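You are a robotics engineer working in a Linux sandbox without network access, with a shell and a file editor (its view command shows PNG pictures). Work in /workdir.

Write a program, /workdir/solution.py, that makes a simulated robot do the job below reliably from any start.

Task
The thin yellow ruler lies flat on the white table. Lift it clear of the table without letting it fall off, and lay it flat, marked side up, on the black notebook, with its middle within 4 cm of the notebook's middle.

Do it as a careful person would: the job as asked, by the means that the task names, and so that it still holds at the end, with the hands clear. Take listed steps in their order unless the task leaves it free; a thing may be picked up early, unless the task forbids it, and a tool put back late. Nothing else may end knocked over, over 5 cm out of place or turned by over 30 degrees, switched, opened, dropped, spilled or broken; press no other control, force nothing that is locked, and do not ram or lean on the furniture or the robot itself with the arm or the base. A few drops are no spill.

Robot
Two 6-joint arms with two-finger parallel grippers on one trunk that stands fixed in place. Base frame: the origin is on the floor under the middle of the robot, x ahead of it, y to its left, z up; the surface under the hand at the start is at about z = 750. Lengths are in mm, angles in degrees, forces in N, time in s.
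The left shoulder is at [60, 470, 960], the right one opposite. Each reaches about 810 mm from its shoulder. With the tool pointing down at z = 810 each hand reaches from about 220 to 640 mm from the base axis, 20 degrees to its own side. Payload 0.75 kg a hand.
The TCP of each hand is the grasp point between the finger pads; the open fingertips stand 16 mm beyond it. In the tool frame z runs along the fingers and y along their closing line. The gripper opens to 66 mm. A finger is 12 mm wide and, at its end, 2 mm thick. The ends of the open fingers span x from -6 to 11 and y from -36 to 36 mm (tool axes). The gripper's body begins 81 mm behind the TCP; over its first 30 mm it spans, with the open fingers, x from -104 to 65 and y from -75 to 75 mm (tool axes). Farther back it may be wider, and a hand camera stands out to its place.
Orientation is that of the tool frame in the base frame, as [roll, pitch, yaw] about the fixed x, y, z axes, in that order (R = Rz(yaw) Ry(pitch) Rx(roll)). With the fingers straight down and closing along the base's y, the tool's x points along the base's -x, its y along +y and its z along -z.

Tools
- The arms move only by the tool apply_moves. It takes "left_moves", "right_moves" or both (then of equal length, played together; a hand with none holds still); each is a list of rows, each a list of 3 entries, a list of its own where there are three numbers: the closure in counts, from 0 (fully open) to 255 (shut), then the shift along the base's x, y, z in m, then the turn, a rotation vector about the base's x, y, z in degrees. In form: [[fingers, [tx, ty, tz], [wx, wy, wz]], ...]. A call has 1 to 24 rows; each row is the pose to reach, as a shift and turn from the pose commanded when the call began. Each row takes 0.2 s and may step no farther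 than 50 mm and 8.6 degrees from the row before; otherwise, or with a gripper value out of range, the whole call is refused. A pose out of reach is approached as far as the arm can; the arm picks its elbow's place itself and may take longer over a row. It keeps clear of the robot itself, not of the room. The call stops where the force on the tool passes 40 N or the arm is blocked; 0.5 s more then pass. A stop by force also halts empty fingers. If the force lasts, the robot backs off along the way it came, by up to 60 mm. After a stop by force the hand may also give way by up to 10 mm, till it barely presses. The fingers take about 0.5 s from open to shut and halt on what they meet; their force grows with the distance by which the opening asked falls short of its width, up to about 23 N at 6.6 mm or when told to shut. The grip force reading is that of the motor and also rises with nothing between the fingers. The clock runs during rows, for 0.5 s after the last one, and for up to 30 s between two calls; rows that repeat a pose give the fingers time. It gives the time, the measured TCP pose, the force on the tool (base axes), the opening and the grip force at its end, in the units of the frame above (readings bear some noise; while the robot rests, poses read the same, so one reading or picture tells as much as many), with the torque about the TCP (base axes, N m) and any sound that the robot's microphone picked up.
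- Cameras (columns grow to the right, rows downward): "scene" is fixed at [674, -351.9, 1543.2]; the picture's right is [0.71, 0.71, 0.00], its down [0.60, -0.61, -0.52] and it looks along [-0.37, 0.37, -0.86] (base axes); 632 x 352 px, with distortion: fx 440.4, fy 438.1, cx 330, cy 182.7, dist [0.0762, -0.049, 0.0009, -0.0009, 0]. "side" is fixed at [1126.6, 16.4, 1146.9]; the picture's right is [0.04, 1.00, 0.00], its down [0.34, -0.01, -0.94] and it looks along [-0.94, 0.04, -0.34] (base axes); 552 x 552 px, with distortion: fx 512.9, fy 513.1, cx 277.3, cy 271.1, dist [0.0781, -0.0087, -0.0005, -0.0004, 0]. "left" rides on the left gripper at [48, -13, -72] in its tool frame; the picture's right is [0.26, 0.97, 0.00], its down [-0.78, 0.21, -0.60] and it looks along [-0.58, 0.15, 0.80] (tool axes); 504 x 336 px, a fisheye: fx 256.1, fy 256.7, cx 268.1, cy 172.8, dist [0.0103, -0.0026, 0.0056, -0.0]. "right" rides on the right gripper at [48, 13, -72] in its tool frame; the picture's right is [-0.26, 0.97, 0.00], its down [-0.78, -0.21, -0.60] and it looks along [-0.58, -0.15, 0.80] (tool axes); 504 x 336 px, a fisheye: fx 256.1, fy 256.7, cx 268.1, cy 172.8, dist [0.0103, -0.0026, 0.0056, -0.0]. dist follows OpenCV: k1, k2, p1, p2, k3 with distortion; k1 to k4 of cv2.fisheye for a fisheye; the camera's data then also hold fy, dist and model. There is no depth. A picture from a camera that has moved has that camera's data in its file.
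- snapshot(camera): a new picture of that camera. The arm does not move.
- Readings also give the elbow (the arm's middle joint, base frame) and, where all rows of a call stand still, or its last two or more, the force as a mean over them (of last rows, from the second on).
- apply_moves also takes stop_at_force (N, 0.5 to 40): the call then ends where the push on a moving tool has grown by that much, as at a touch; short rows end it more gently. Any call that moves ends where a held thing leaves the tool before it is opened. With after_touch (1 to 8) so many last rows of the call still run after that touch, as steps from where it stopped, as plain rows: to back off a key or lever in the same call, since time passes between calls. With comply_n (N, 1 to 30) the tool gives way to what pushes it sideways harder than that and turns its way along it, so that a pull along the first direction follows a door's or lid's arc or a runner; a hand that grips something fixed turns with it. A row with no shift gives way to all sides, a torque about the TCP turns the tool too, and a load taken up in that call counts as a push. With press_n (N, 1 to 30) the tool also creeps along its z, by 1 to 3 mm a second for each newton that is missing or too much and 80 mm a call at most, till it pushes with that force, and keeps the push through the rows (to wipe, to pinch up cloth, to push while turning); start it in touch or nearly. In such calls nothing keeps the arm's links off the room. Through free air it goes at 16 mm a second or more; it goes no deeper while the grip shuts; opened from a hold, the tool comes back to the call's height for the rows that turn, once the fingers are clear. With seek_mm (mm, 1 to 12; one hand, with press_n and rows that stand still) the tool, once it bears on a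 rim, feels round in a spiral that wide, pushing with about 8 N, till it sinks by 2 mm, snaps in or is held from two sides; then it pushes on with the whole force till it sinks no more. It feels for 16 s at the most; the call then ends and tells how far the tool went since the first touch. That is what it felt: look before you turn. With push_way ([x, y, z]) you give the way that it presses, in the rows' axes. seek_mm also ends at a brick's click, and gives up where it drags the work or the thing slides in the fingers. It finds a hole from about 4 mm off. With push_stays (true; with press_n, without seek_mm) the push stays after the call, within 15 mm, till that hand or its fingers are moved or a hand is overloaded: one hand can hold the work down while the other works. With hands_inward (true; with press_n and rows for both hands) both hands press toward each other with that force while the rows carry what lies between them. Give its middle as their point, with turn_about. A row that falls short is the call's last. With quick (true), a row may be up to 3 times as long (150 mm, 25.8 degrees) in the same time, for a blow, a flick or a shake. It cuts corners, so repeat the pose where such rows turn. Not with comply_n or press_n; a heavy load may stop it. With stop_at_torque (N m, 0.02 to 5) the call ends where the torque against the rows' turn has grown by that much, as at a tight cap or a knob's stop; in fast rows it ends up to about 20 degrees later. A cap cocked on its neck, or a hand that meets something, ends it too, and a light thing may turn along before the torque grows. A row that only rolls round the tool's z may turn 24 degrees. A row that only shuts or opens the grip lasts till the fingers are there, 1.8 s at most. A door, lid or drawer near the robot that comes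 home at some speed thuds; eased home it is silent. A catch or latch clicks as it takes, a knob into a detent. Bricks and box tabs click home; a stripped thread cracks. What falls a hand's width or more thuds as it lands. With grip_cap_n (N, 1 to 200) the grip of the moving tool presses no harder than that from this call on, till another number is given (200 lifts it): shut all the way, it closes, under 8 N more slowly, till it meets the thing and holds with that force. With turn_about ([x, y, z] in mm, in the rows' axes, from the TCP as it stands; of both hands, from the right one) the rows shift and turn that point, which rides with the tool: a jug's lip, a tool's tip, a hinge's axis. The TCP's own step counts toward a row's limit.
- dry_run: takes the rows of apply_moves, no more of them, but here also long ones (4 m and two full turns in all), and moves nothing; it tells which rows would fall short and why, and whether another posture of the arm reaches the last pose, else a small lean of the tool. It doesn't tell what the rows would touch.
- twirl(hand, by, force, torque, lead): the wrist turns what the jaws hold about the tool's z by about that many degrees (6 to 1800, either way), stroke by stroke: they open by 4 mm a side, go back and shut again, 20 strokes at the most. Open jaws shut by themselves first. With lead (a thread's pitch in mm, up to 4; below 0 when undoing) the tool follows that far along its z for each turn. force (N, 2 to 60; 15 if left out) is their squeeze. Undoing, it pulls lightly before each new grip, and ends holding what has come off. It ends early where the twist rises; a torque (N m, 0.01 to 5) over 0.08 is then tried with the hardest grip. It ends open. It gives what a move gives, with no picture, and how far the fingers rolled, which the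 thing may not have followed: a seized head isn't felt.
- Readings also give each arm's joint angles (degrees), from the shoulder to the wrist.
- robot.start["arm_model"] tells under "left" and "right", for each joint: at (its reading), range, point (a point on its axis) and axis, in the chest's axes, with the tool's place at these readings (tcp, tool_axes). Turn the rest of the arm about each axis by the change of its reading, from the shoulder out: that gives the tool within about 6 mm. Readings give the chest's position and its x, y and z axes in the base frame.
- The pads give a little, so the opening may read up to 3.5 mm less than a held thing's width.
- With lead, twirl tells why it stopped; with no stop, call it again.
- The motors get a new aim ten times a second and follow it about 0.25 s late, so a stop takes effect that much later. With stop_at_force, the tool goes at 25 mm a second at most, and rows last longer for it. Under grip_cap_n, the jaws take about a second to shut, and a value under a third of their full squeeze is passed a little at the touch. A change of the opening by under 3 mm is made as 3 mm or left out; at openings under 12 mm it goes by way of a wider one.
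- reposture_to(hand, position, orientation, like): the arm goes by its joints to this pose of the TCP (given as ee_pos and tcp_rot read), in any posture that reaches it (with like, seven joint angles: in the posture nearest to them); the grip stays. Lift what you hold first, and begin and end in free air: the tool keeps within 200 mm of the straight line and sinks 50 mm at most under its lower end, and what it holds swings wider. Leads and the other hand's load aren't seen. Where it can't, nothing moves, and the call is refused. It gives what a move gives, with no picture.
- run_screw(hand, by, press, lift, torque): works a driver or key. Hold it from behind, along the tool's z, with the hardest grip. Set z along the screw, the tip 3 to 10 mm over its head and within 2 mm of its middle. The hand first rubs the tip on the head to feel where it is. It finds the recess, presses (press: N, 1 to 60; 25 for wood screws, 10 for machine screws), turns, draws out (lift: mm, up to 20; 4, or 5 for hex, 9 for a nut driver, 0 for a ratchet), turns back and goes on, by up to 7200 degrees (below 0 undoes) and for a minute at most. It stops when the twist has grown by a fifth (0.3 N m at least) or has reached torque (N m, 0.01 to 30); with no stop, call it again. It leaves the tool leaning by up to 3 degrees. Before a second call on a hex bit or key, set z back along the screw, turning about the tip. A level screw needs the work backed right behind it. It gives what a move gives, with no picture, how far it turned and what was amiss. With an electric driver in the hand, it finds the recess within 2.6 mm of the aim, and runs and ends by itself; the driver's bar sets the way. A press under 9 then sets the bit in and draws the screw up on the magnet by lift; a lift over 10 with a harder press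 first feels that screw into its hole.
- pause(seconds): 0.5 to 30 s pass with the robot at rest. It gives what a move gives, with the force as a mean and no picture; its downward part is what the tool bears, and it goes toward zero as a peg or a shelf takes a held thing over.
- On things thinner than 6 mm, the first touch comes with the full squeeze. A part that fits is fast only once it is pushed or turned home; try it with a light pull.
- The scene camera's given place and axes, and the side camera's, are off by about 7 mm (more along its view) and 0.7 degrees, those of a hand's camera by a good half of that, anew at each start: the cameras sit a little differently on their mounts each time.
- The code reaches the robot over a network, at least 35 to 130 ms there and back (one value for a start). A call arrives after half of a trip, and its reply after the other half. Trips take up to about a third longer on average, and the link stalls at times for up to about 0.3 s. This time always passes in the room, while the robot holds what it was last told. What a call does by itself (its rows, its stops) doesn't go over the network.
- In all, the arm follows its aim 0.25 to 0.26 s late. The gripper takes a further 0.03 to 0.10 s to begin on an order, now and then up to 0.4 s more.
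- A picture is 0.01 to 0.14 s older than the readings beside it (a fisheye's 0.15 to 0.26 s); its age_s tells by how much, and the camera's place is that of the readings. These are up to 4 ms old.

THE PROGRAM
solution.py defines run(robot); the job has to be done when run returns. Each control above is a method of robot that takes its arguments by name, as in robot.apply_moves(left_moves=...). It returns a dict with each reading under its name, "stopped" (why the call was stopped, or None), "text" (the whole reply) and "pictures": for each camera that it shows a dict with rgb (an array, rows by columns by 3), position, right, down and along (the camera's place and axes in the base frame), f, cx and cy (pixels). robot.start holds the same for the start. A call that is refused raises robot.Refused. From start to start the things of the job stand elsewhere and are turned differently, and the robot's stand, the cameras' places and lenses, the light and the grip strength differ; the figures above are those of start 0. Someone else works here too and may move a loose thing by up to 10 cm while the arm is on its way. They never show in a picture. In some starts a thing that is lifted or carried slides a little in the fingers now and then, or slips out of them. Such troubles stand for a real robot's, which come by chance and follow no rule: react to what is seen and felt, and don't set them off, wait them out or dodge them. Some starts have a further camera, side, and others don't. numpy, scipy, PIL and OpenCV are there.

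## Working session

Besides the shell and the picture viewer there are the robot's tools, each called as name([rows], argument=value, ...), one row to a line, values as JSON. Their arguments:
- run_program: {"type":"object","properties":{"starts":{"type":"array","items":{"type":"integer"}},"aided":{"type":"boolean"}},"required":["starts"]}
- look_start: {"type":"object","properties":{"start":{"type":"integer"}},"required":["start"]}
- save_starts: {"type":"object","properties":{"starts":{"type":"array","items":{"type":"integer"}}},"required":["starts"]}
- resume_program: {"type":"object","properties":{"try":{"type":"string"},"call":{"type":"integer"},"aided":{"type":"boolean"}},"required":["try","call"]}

Start 0 reads:
time_s: 0.0
left_ee_pos: [321.6, 149.6, 1008.9]
left_tcp_rot: [179.5, -0.3, 179.9]
left_contact_force: [0.6, -0.2, 1.0]
left_moment: [-0.05, 0.0, -0.01]
left_gripper_width: 66.0
left_gripper_force: 0.0
left_joint angles: [50.8, 11.4, 0.0, 85.1, 0.0, 84.2, 50.7]
left_elbow: [134.0, 379.2, 1241.9]
right_ee_pos: [282.8, -60.5, 1010.5]
right_tcp_rot: [-179.3, -0.5, -179.9]
right_contact_force: [0.4, 0.4, -0.2]
right_moment: [0.01, 0.0, 0.02]
right_gripper_width: 66.0
right_gripper_force: 0.0
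right_joint angles: [61.4, 22.3, 0.0, 68.5, 0.2, 90.0, 61.3]
right_elbow: [140.9, -322.1, 1214.9]
chest position: [0.0, 0.1, 959.9]
chest axes: [[1.0, 0.0, 0.0], [0.0, 1.0, 0.0], [0.0, 0.0, 1.0]]
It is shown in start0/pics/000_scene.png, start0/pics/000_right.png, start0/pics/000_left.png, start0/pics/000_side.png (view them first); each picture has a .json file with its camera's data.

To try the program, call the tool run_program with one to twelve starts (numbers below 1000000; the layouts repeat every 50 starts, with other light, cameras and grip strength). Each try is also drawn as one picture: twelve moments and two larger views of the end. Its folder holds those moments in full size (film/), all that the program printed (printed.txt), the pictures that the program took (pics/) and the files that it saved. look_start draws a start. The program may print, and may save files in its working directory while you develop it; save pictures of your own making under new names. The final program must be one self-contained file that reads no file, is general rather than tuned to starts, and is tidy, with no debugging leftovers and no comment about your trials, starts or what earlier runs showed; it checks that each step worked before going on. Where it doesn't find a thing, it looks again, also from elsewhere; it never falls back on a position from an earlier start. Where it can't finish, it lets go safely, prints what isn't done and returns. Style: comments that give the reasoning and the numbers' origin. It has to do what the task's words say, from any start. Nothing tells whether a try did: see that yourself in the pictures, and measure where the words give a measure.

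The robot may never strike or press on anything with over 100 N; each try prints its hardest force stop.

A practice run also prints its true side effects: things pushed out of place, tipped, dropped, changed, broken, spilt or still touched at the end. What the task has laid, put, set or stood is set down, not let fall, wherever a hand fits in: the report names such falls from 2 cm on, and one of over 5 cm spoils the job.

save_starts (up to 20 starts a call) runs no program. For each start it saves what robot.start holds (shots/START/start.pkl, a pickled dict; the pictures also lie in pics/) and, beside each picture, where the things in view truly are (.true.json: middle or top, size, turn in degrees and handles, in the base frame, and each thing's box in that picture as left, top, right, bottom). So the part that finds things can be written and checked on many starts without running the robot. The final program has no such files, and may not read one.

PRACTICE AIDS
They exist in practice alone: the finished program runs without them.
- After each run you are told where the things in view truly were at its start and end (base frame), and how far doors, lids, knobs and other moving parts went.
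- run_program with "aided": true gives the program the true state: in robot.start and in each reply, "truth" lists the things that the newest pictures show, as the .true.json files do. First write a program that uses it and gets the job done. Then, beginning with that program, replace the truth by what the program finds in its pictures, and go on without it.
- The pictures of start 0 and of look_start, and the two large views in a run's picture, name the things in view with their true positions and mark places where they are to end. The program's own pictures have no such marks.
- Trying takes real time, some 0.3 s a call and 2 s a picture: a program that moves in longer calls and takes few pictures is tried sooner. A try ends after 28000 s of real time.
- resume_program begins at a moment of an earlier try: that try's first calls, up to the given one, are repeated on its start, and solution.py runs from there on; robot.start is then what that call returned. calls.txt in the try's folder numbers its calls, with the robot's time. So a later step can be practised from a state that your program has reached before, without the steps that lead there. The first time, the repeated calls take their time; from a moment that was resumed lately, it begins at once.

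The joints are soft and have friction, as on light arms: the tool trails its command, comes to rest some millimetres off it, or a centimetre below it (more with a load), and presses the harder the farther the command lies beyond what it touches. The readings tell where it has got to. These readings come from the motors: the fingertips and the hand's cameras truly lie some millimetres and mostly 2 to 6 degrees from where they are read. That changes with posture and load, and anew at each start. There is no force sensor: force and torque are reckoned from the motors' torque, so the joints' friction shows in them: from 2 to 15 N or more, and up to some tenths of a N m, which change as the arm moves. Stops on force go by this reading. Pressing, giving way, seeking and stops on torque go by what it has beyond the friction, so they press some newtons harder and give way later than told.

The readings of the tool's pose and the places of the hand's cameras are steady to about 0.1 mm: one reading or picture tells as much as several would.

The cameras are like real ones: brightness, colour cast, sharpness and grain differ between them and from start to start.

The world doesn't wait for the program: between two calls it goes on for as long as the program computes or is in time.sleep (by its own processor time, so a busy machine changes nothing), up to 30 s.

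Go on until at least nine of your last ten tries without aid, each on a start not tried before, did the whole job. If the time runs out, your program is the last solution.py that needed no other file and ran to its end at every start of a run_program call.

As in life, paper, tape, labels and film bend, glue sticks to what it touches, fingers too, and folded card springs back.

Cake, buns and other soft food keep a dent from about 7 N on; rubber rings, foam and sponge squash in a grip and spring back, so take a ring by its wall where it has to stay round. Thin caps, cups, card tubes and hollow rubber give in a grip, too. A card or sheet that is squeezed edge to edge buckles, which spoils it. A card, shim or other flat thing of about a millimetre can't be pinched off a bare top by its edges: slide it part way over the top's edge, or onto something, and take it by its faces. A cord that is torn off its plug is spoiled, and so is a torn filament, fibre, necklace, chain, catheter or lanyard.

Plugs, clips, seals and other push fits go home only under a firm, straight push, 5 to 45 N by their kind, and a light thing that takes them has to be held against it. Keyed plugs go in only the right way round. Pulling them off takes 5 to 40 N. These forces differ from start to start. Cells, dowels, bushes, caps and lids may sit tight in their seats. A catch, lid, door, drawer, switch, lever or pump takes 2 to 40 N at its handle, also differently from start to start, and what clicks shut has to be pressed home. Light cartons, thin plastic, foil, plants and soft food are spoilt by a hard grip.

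```bash
cd /workdir; ls -laR . | head -50; cat start0/pics/*.json; nproc; python3 -V; python3 -c "import cv2, scipy, numpy; print(cv2.__version__, scipy.__version__, numpy.__version__)"
```

```text
.:
total 16
drwxr-xr-x  4 agent agent 4096 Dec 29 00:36 .
drwxr-xr-x 22 root  root  4096 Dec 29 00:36 ..
drwxr-xr-x  2 agent agent 4096 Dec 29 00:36 pics
drwxr-xr-x  3 agent agent 4096 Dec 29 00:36 start0

./pics:
total 8
drwxr-xr-x 2 agent agent 4096 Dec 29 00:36 .
drwxr-xr-x 4 agent agent 4096 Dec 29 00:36 ..

./start0:
total 12
drwxr-xr-x 3 agent agent 4096 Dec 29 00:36 .
drwxr-xr-x 4 agent agent 4096 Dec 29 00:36 ..
drwxr-xr-x 2 agent agent 4096 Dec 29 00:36 pics

./start0/pics:
total 1172
drwxr-xr-x 2 agent agent   4096 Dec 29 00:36 .
drwxr-xr-x 3 agent agent   4096 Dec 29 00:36 ..
-rw-r--r-- 1 agent agent    269 Jan  1  1970 000_left.json
-rw-r--r-- 1 agent agent 253401 Jan  1  1970 000_left.png
-rw-r--r-- 1 agent agent    271 Jan  1  1970 000_right.json
-rw-r--r-- 1 agent agent 214001 Jan  1  1970 000_right.png
-rw-r--r-- 1 agent agent    274 Jan  1  1970 000_scene.json
-rw-r--r-- 1 agent agent 321490 Jan  1  1970 000_scene.png
-rw-r--r-- 1 agent agent    274 Jan  1  1970 000_side.json
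-rw-r--r-- 1 agent agent 379157 Jan  1  1970 000_side.png
{"position": [273.9, 136.3, 1081.0], "right": [-0.2543, 0.967, 0.0103], "down": [0.7789, 0.1985, 0.5949], "along": [0.5732, 0.1593, -0.8037], "f": 256.1, "cx": 268.1, "cy": 172.8, "fy": 256.7, "dist": [0.0103, -0.0026, 0.0056, -0.0], "model": "fisheye", "age_s": 0.163}{"position": [235.8, -46.8, 1082.2], "right": [0.2544, 0.967, -0.0129], "down": [0.7808, -0.1976, 0.5927], "along": [0.5707, -0.1608, -0.8052], "f": 256.1, "cx": 268.1, "cy": 172.8, "fy": 256.7, "dist": [0.0103, -0.0026, 0.0056, -0.0], "model": "fisheye", "age_s": 0.232}{"position": [674.0, -351.9, 1543.2], "right": [0.7073, 0.7069, 0.0], "down": [0.6048, -0.6052, -0.5176], "along": [-0.3659, 0.3661, -0.8556], "f": 440.4, "cx": 330.0, "cy": 182.7, "fy": 438.1, "dist": [0.0762, -0.049, 0.0009, -0.0009, 0], "model": "radial", "age_s": 0.036}{"position": [1126.6, 16.4, 1146.9], "right": [0.0373, 0.9993, 0.0], "down": [0.338, -0.0126, -0.9411], "along": [-0.9404, 0.0351, -0.3382], "f": 512.9, "cx": 277.3, "cy": 271.1, "fy": 513.1, "dist": [0.0781, -0.0087, -0.0005, -0.0004, 0], "model": "radial", "age_s": 0.043}2
Python 3.13.15
4.12.0 1.16.1 2.3.5
```

View /workdir/start0/pics/000_scene.png

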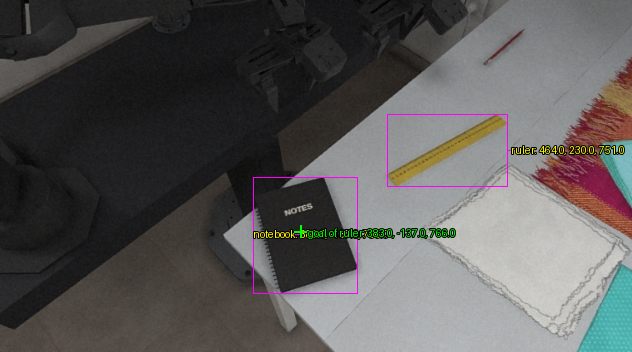

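View /workdir/start0/pics/000_right.png

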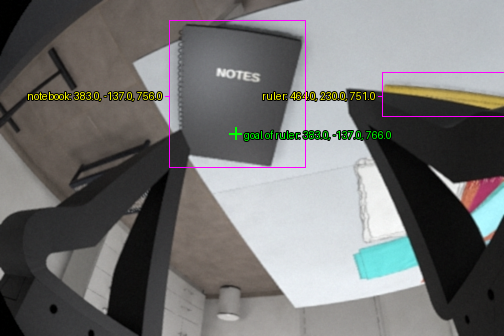

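View /workdir/start0/pics/000_left.png

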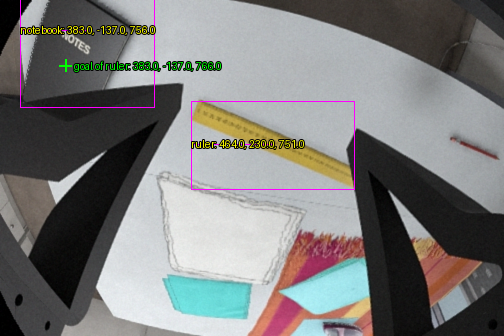

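View /workdir/start0/pics/000_side.png

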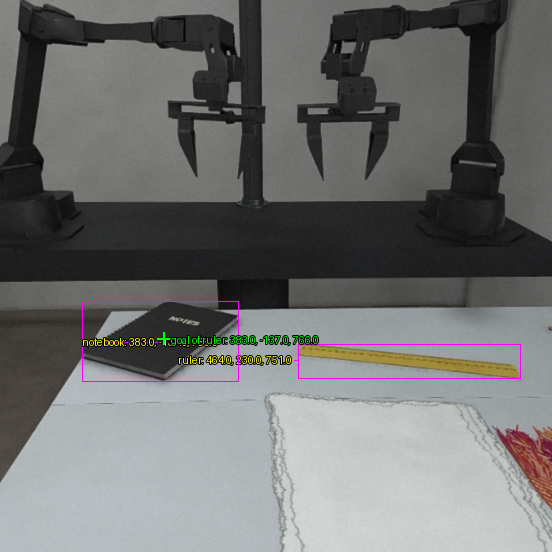

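save_starts(starts=[0,1,2,3,4,5,6,7,8,9,10,11,12,13,14,15,16,17,18,19])

```text
shots/0: start.pkl, pics/000_scene.true.json, pics/000_right.true.json, pics/000_left.true.json, pics/000_side.true.json
shots/1: start.pkl, pics/000_scene.true.json, pics/000_right.true.json, pics/000_left.true.json, pics/000_side.true.json
shots/2: start.pkl, pics/000_scene.true.json, pics/000_right.true.json, pics/000_left.true.json, pics/000_side.true.json
shots/3: start.pkl, pics/000_scene.true.json, pics/000_right.true.json, pics/000_left.true.json, pics/000_side.true.json
shots/4: start.pkl, pics/000_scene.true.json, pics/000_right.true.json, pics/000_left.true.json, pics/000_side.true.json
shots/5: start.pkl, pics/000_scene.true.json, pics/000_right.true.json, pics/000_left.true.json, pics/000_side.true.json
shots/6: start.pkl, pics/000_scene.true.json, pics/000_right.true.json, pics/000_left.true.json, pics/000_side.true.json
shots/7: start.pkl, pics/000_scene.true.json, pics/000_right.true.json, pics/000_left.true.json, pics/000_side.true.json
shots/8: start.pkl, pics/000_scene.true.json, pics/000_right.true.json, pics/000_left.true.json, pics/000_side.true.json
shots/9: start.pkl, pics/000_scene.true.json, pics/000_right.true.json, pics/000_left.true.json, pics/000_side.true.json
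shots/10: start.pkl, pics/000_scene.true.json, pics/000_right.true.json, pics/000_left.true.json, pics/000_side.true.json
shots/11: start.pkl, pics/000_scene.true.json, pics/000_right.true.json, pics/000_left.true.json, pics/000_side.true.json
shots/12: start.pkl, pics/000_scene.true.json, pics/000_right.true.json, pics/000_left.true.json, pics/000_side.true.json
shots/13: start.pkl, pics/000_scene.true.json, pics/000_right.true.json, pics/000_left.true.json, pics/000_side.true.json
shots/14: start.pkl, pics/000_scene.true.json, pics/000_right.true.json, pics/000_left.true.json, pics/000_side.true.json
shots/15: start.pkl, pics/000_scene.true.json, pics/000_right.true.json, pics/000_left.true.json, pics/000_side.true.json
shots/16: start.pkl, pics/000_scene.true.json, pics/000_right.true.json, pics/000_left.true.json, pics/000_side.true.json
shots/17: start.pkl, pics/000_scene.true.json, pics/000_right.true.json, pics/000_left.true.json, pics/000_side.true.json
shots/18: start.pkl, pics/000_scene.true.json, pics/000_right.true.json, pics/000_left.true.json, pics/000_side.true.json
shots/19: start.pkl, pics/000_scene.true.json, pics/000_right.true.json, pics/000_left.true.json, pics/000_side.true.json
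```

```bash
cd /workdir; ls -R shots/0 shots/1; cat shots/0/pics/000_scene.true.json; echo; cat shots/1/pics/000_scene.true.json; python3 -c "
import pickle
s=pickle.load(open('shots/0/start.pkl','rb'))
for k,v in s.items():
    if k=='pictures':
        for c,p in v.items(): print(c,{a:(b if a!='rgb' else b.shape) for a,b in p.items()})
    else: print(k,repr(v))
"
```

```text
shots/0:
pics
start.pkl

shots/0/pics:
000_left.json
000_left.png
000_left.true.json
000_right.json
000_right.png
000_right.true.json
000_scene.json
000_scene.png
000_scene.true.json
000_side.json
000_side.png
000_side.true.json

shots/1:
pics
start.pkl

shots/1/pics:
000_left.json
000_left.png
000_left.true.json
000_right.json
000_right.png
000_right.true.json
000_scene.json
000_scene.png
000_scene.true.json
000_side.json
000_side.png
000_side.true.json
{"time_s": 0.0, "things": [{"name": "ruler", "centre": [464.0, 230.0, 751.0], "size": [312.0, 34.0, 3.0], "yaw": 77.0, "tilt": 0, "foot_top_z": [750.0, 753.0], "box": [387, 114, 507, 186]}, {"name": "notebook", "centre": [383.0, -137.0, 756.0], "size": [155.0, 210.0, 13.0], "yaw": 63.0, "tilt": 0, "foot_top_z": [750.0, 763.0], "box": [253, 177, 357, 293]}]}
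{"time_s": 0.0, "things": [{"name": "ruler", "centre": [474.0, 130.0, 751.0], "size": [312.0, 34.0, 3.0], "yaw": -129.0, "tilt": 0, "foot_top_z": [750.0, 753.0], "box": [347, 223, 517, 337]}, {"name": "notebook", "centre": [431.0, -191.0, 756.0], "size": [155.0, 210.0, 13.0], "yaw": -94.0, "tilt": 0, "foot_top_z": [750.0, 763.0], "box": [168, 194, 295, 287]}]}stopped None
text 'time_s: 0.0\nleft_ee_pos: [321.6, 149.6, 1008.9]\nleft_tcp_rot: [179.5, -0.3, 179.9]\nleft_contact_force: [0.6, -0.2, 1.0]\nleft_moment: [-0.05, 0.0, -0.01]\nleft_gripper_width: 66.0\nleft_gripper_force: 0.0\nleft_joint angles: [50.8, 11.4, 0.0, 85.1, 0.0, 84.2, 50.7]\nleft_elbow: [134.0, 379.2, 1241.9]\nright_ee_pos: [282.8, -60.5, 1010.5]\nright_tcp_rot: [-179.3, -0.5, -179.9]\nright_contact_force: [0.4, 0.4, -0.2]\nright_moment: [0.01, 0.0, 0.02]\nright_gripper_width: 66.0\nright_gripper_force: 0.0\nright_joint angles: [61.4, 22.3, 0.0, 68.5, 0.2, 90.0, 61.3]\nright_elbow: [140.9, -322.1, 1214.9]\nchest position: [0.0, 0.1, 959.9]\nchest axes: [[1.0, 0.0, 0.0], [0.0, 1.0, 0.0], [0.0, 0.0, 1.0]]'
time_s 0.0
left_ee_pos [321.6, 149.6, 1008.9]
left_tcp_rot [179.5, -0.3, 179.9]
left_contact_force [0.6, -0.2, 1.0]
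left_moment [-0.05, 0.0, -0.01]
left_gripper_width 66.0
left_gripper_force 0.0
left_joint angles [50.8, 11.4, 0.0, 85.1, 0.0, 84.2, 50.7]
left_elbow [134.0, 379.2, 1241.9]
right_ee_pos [282.8, -60.5, 1010.5]
right_tcp_rot [-179.3, -0.5, -179.9]
right_contact_force [0.4, 0.4, -0.2]
right_moment [0.01, 0.0, 0.02]
right_gripper_width 66.0
right_gripper_force 0.0
right_joint angles [61.4, 22.3, 0.0, 68.5, 0.2, 90.0, 61.3]
right_elbow [140.9, -322.1, 1214.9]
chest position [0.0, 0.1, 959.9]
chest axes [[1.0, 0.0, 0.0], [0.0, 1.0, 0.0], [0.0, 0.0, 1.0]]
scene {'position': array([ 674. , -351.9, 1543.2]), 'right': array([0.7073, 0.7069, 0.    ]), 'down': array([ 0.6048, -0.6052, -0.5176]), 'along': array([-0.3659,  0.3661, -0.8556]), 'f': 440.4, 'cx': 330.0, 'cy': 182.7, 'fy': 438.1, 'dist': array([ 0.0762, -0.049 ,  0.0009, -0.0009,  0.    ]), 'model': 'radial', 'age_s': 0.036, 'rgb': (352, 632, 3)}
right {'position': array([ 235.8,  -46.8, 1082.2]), 'right': array([ 0.2544,  0.967 , -0.0129]), 'down': array([ 0.7808, -0.1976,  0.5927]), 'along': array([ 0.5707, -0.1608, -0.8052]), 'f': 256.1, 'cx': 268.1, 'cy': 172.8, 'fy': 256.7, 'dist': array([ 0.0103, -0.0026,  0.0056, -0.    ]), 'model': 'fisheye', 'age_s': 0.232, 'rgb': (336, 504, 3)}
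left {'position': array([ 273.9,  136.3, 1081. ]), 'right': array([-0.2543,  0.967 ,  0.0103]), 'down': array([0.7789, 0.1985, 0.5949]), 'along': array([ 0.5732,  0.1593, -0.8037]), 'f': 256.1, 'cx': 268.1, 'cy': 172.8, 'fy': 256.7, 'dist': array([ 0.0103, -0.0026,  0.0056, -0.    ]), 'model': 'fisheye', 'age_s': 0.163, 'rgb': (336, 504, 3)}
side {'position': array([1126.6,   16.4, 1146.9]), 'right': array([0.0373, 0.9993, 0.    ]), 'down': array([ 0.338 , -0.0126, -0.9411]), 'along': array([-0.9404,  0.0351, -0.3382]), 'f': 512.9, 'cx': 277.3, 'cy': 271.1, 'fy': 513.1, 'dist': array([ 0.0781, -0.0087, -0.0005, -0.0004,  0.    ]), 'model': 'radial', 'age_s': 0.043, 'rgb': (552, 552, 3)}
arm_model {'left': {'at': [50.81, 11.36, 0.0, 85.11, -0.05, 84.17, 50.66], 'range': [[-175.0, 175.0], [-104.0, 70.0], [0.0, 0.0], [2.0, 178.0], [-175.0, 175.0], [-105.0, 126.0], [-175.0, 175.0]], 'point': [[60.0, 470.0, -48.0], [60.0, 470.0, 0.0], [60.0, 470.0, 0.0], [134.2, 379.0, 282.4], [259.8, 224.9, 259.9], [322.6, 147.9, 248.6], [321.9, 148.9, 143.9]], 'axis': [[0.0, 0.0, -1.0], [0.7751, 0.6319, 0.0], [0.0, 0.0, 0.0], [0.7751, 0.6319, 0.0], [-0.6278, 0.7702, 0.1126], [0.7751, 0.6318, 0.0008], [0.0064, -0.0091, 0.9999]], 'slides': [False, False, False, False, False, False, False], 'tcp': [321.4, 149.7, 48.9], 'tool_axes': [[-1.0, 0.0019, 0.0056], [0.0019, 1.0, 0.0091], [-0.0056, 0.0091, -0.9999]]}, 'right': {'at': [61.38, 22.35, 0.0, 68.53, 0.17, 89.97, 61.26], 'range': [[-175.0, 175.0], [-104.0, 70.0], [0.0, 0.0], [2.0, 178.0], [-175.0, 175.0], [-105.0, 126.0], [-175.0, 175.0]], 'point': [[60.0, -470.0, -48.1], [60.0, -470.0, 0.0], [60.0, -470.0, 0.0], [141.0, -321.5, 254.8], [236.8, -146.0, 251.8], [284.7, -58.2, 250.2], [283.7, -59.4, 145.5]], 'axis': [[0.0, 0.0, 1.0], [-0.8778, 0.479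, 0.0], [0.0, 0.0, 0.0], [-0.8778, 0.479, 0.0], [0.4789, 0.8777, -0.0153], [-0.8778, 0.479, 0.003], [-0.0097, -0.0116, -0.9999]], 'slides': [False, False, False, False, False, False, False], 'tcp': [282.8, -60.5, 50.5], 'tool_axes': [[-1.0, -0.0012, 0.0089], [-0.0013, 0.9999, -0.0116], [-0.0089, -0.0116, -0.9999]]}}
```

save_starts(starts=[20,21,22,23,24,25,26,27,28,29,30,31,32,33,34,35,36,37,38,39])

```text
shots/20: start.pkl, pics/000_scene.true.json, pics/000_right.true.json, pics/000_left.true.json, pics/000_side.true.json
shots/21: start.pkl, pics/000_scene.true.json, pics/000_right.true.json, pics/000_left.true.json, pics/000_side.true.json
shots/22: start.pkl, pics/000_scene.true.json, pics/000_right.true.json, pics/000_left.true.json, pics/000_side.true.json
shots/23: start.pkl, pics/000_scene.true.json, pics/000_right.true.json, pics/000_left.true.json, pics/000_side.true.json
shots/24: start.pkl, pics/000_scene.true.json, pics/000_right.true.json, pics/000_left.true.json, pics/000_side.true.json
shots/25: start.pkl, pics/000_scene.true.json, pics/000_right.true.json, pics/000_left.true.json, pics/000_side.true.json
shots/26: start.pkl, pics/000_scene.true.json, pics/000_right.true.json, pics/000_left.true.json, pics/000_side.true.json
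shots/27: start.pkl, pics/000_scene.true.json, pics/000_right.true.json, pics/000_left.true.json, pics/000_side.true.json
shots/28: start.pkl, pics/000_scene.true.json, pics/000_right.true.json, pics/000_left.true.json, pics/000_side.true.json
shots/29: start.pkl, pics/000_scene.true.json, pics/000_right.true.json, pics/000_left.true.json, pics/000_side.true.json
shots/30: start.pkl, pics/000_scene.true.json, pics/000_right.true.json, pics/000_left.true.json, pics/000_side.true.json
shots/31: start.pkl, pics/000_scene.true.json, pics/000_right.true.json, pics/000_left.true.json, pics/000_side.true.json
shots/32: start.pkl, pics/000_scene.true.json, pics/000_right.true.json, pics/000_left.true.json, pics/000_side.true.json
shots/33: start.pkl, pics/000_scene.true.json, pics/000_right.true.json, pics/000_left.true.json, pics/000_side.true.json
shots/34: start.pkl, pics/000_scene.true.json, pics/000_right.true.json, pics/000_left.true.json, pics/000_side.true.json
shots/35: start.pkl, pics/000_scene.true.json, pics/000_right.true.json, pics/000_left.true.json, pics/000_side.true.json
shots/36: start.pkl, pics/000_scene.true.json, pics/000_right.true.json, pics/000_left.true.json, pics/000_side.true.json
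shots/37: start.pkl, pics/000_scene.true.json, pics/000_right.true.json, pics/000_left.true.json, pics/000_side.true.json
shots/38: start.pkl, pics/000_scene.true.json, pics/000_right.true.json, pics/000_left.true.json, pics/000_side.true.json
shots/39: start.pkl, pics/000_scene.true.json, pics/000_right.true.json, pics/000_left.true.json, pics/000_side.true.json
```

save_starts(starts=[40,41,42,43,44,45,46,47,48,49,50,51,52,53,54,55,56,57,58,59])

```text
shots/40: start.pkl, pics/000_scene.true.json, pics/000_right.true.json, pics/000_left.true.json, pics/000_side.true.json
shots/41: start.pkl, pics/000_scene.true.json, pics/000_right.true.json, pics/000_left.true.json, pics/000_side.true.json
shots/42: start.pkl, pics/000_scene.true.json, pics/000_right.true.json, pics/000_left.true.json, pics/000_side.true.json
shots/43: start.pkl, pics/000_scene.true.json, pics/000_right.true.json, pics/000_left.true.json, pics/000_side.true.json
shots/44: start.pkl, pics/000_scene.true.json, pics/000_right.true.json, pics/000_left.true.json, pics/000_side.true.json
shots/45: start.pkl, pics/000_scene.true.json, pics/000_right.true.json, pics/000_left.true.json, pics/000_side.true.json
shots/46: start.pkl, pics/000_scene.true.json, pics/000_right.true.json, pics/000_left.true.json, pics/000_side.true.json
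shots/47: start.pkl, pics/000_scene.true.json, pics/000_right.true.json, pics/000_left.true.json, pics/000_side.true.json
shots/48: start.pkl, pics/000_scene.true.json, pics/000_right.true.json, pics/000_left.true.json, pics/000_side.true.json
shots/49: start.pkl, pics/000_scene.true.json, pics/000_right.true.json, pics/000_left.true.json, pics/000_side.true.json
shots/50: start.pkl, pics/000_scene.true.json, pics/000_right.true.json, pics/000_left.true.json, pics/000_side.true.json
shots/51: start.pkl, pics/000_scene.true.json, pics/000_right.true.json, pics/000_left.true.json, pics/000_side.true.json
shots/52: start.pkl, pics/000_scene.true.json, pics/000_right.true.json, pics/000_left.true.json, pics/000_side.true.json
shots/53: start.pkl, pics/000_scene.true.json, pics/000_right.true.json, pics/000_left.true.json, pics/000_side.true.json
shots/54: start.pkl, pics/000_scene.true.json, pics/000_right.true.json, pics/000_left.true.json, pics/000_side.true.json
shots/55: start.pkl, pics/000_scene.true.json, pics/000_right.true.json, pics/000_left.true.json, pics/000_side.true.json
shots/56: start.pkl, pics/000_scene.true.json, pics/000_right.true.json, pics/000_left.true.json, pics/000_side.true.json
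shots/57: start.pkl, pics/000_scene.true.json, pics/000_right.true.json, pics/000_left.true.json, pics/000_side.true.json
shots/58: start.pkl, pics/000_scene.true.json, pics/000_right.true.json, pics/000_left.true.json, pics/000_side.true.json
shots/59: start.pkl, pics/000_scene.true.json, pics/000_right.true.json, pics/000_left.true.json, pics/000_side.true.json
```

```bash
cd /workdir; mkdir -p dev view; cat > dev/tab.py <<'E'
import pickle,json,glob,os
import numpy as np
from PIL import Image
ids=sorted(int(d) for d in os.listdir('shots'))
for i in ids:
    s=pickle.load(open(f'shots/{i}/start.pkl','rb'))
    th={}
    for f in glob.glob(f'shots/{i}/pics/*.true.json'):
        for t in json.load(open(f))['things']: th[t['name']]=t
    print(i,list(s['pictures']),s['chest position'],s['pictures']['scene']['position'],' | '.join(f"{n} {t['centre']} {t['size']} {t['yaw']}" for n,t in sorted(th.items())))
E
python3 dev/tab.py
cat > dev/sheet.py <<'E'
import pickle,sys
import numpy as np,cv2
cam=sys.argv[1]; a,b=int(sys.argv[2]),int(sys.argv[3]); cols=int(sys.argv[4]) if len(sys.argv)>4 else 3
ims=[]
for i in range(a,b):
    s=pickle.load(open(f'shots/{i}/start.pkl','rb'))
    if cam not in s['pictures']: continue
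    im=s['pictures'][cam]['rgb'][:,:,::-1].copy()
    cv2.putText(im,str(i),(5,20),0,0.7,(0,255,0),2); ims.append(im)
H=max(i.shape[0] for i in ims);W=max(i.shape[1] for i in ims)
rows=(len(ims)+cols-1)//cols
S=np.zeros((rows*H,cols*W,3),np.uint8)
for k,im in enumerate(ims): S[k//cols*H:k//cols*H+im.shape[0],k%cols*W:k%cols*W+im.shape[1]]=im
cv2.imwrite(f'view/sheet_{cam}_{a}.png',S)
E
python3 dev/sheet.py scene 0 12; python3 dev/sheet.py scene 12 24
```

```text
0 ['scene', 'right', 'left', 'side'] [0.0, 0.1, 959.9] [ 674.  -351.9 1543.2] notebook [383.0, -137.0, 756.0] [155.0, 210.0, 13.0] 63.0 | ruler [464.0, 230.0, 751.0] [312.0, 34.0, 3.0] 77.0
1 ['scene', 'right', 'left', 'side'] [-0.1, -0.2, 960.1] [1051.7   56.5 1310.5] notebook [431.0, -191.0, 756.0] [155.0, 210.0, 13.0] -94.0 | ruler [474.0, 130.0, 751.0] [312.0, 34.0, 3.0] -129.0Traceback (most recent call last):
  File "/workdir/dev/tab.py", line 10, in <module>
    print(i,list(s['pictures']),s['chest position'],s['pictures']['scene']['position'],' | '.join(f"{n} {t['centre']} {t['size']} {t['yaw']}" for n,t in sorted(th.items())))
                                                                                       ~~~~~~~~~~^^^^^^^^^^^^^^^^^^^^^^^^^^^^^^^^^^^^^^^^^^^^^^^^^^^^^^^^^^^^^^^^^^^^^^^^^^^
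  File "/workdir/dev/tab.py", line 10, in <genexpr>
    print(i,list(s['pictures']),s['chest position'],s['pictures']['scene']['position'],' | '.join(f"{n} {t['centre']} {t['size']} {t['yaw']}" for n,t in sorted(th.items())))
                                                                                                                       ~^^^^^^^^
KeyError: 'size'
```

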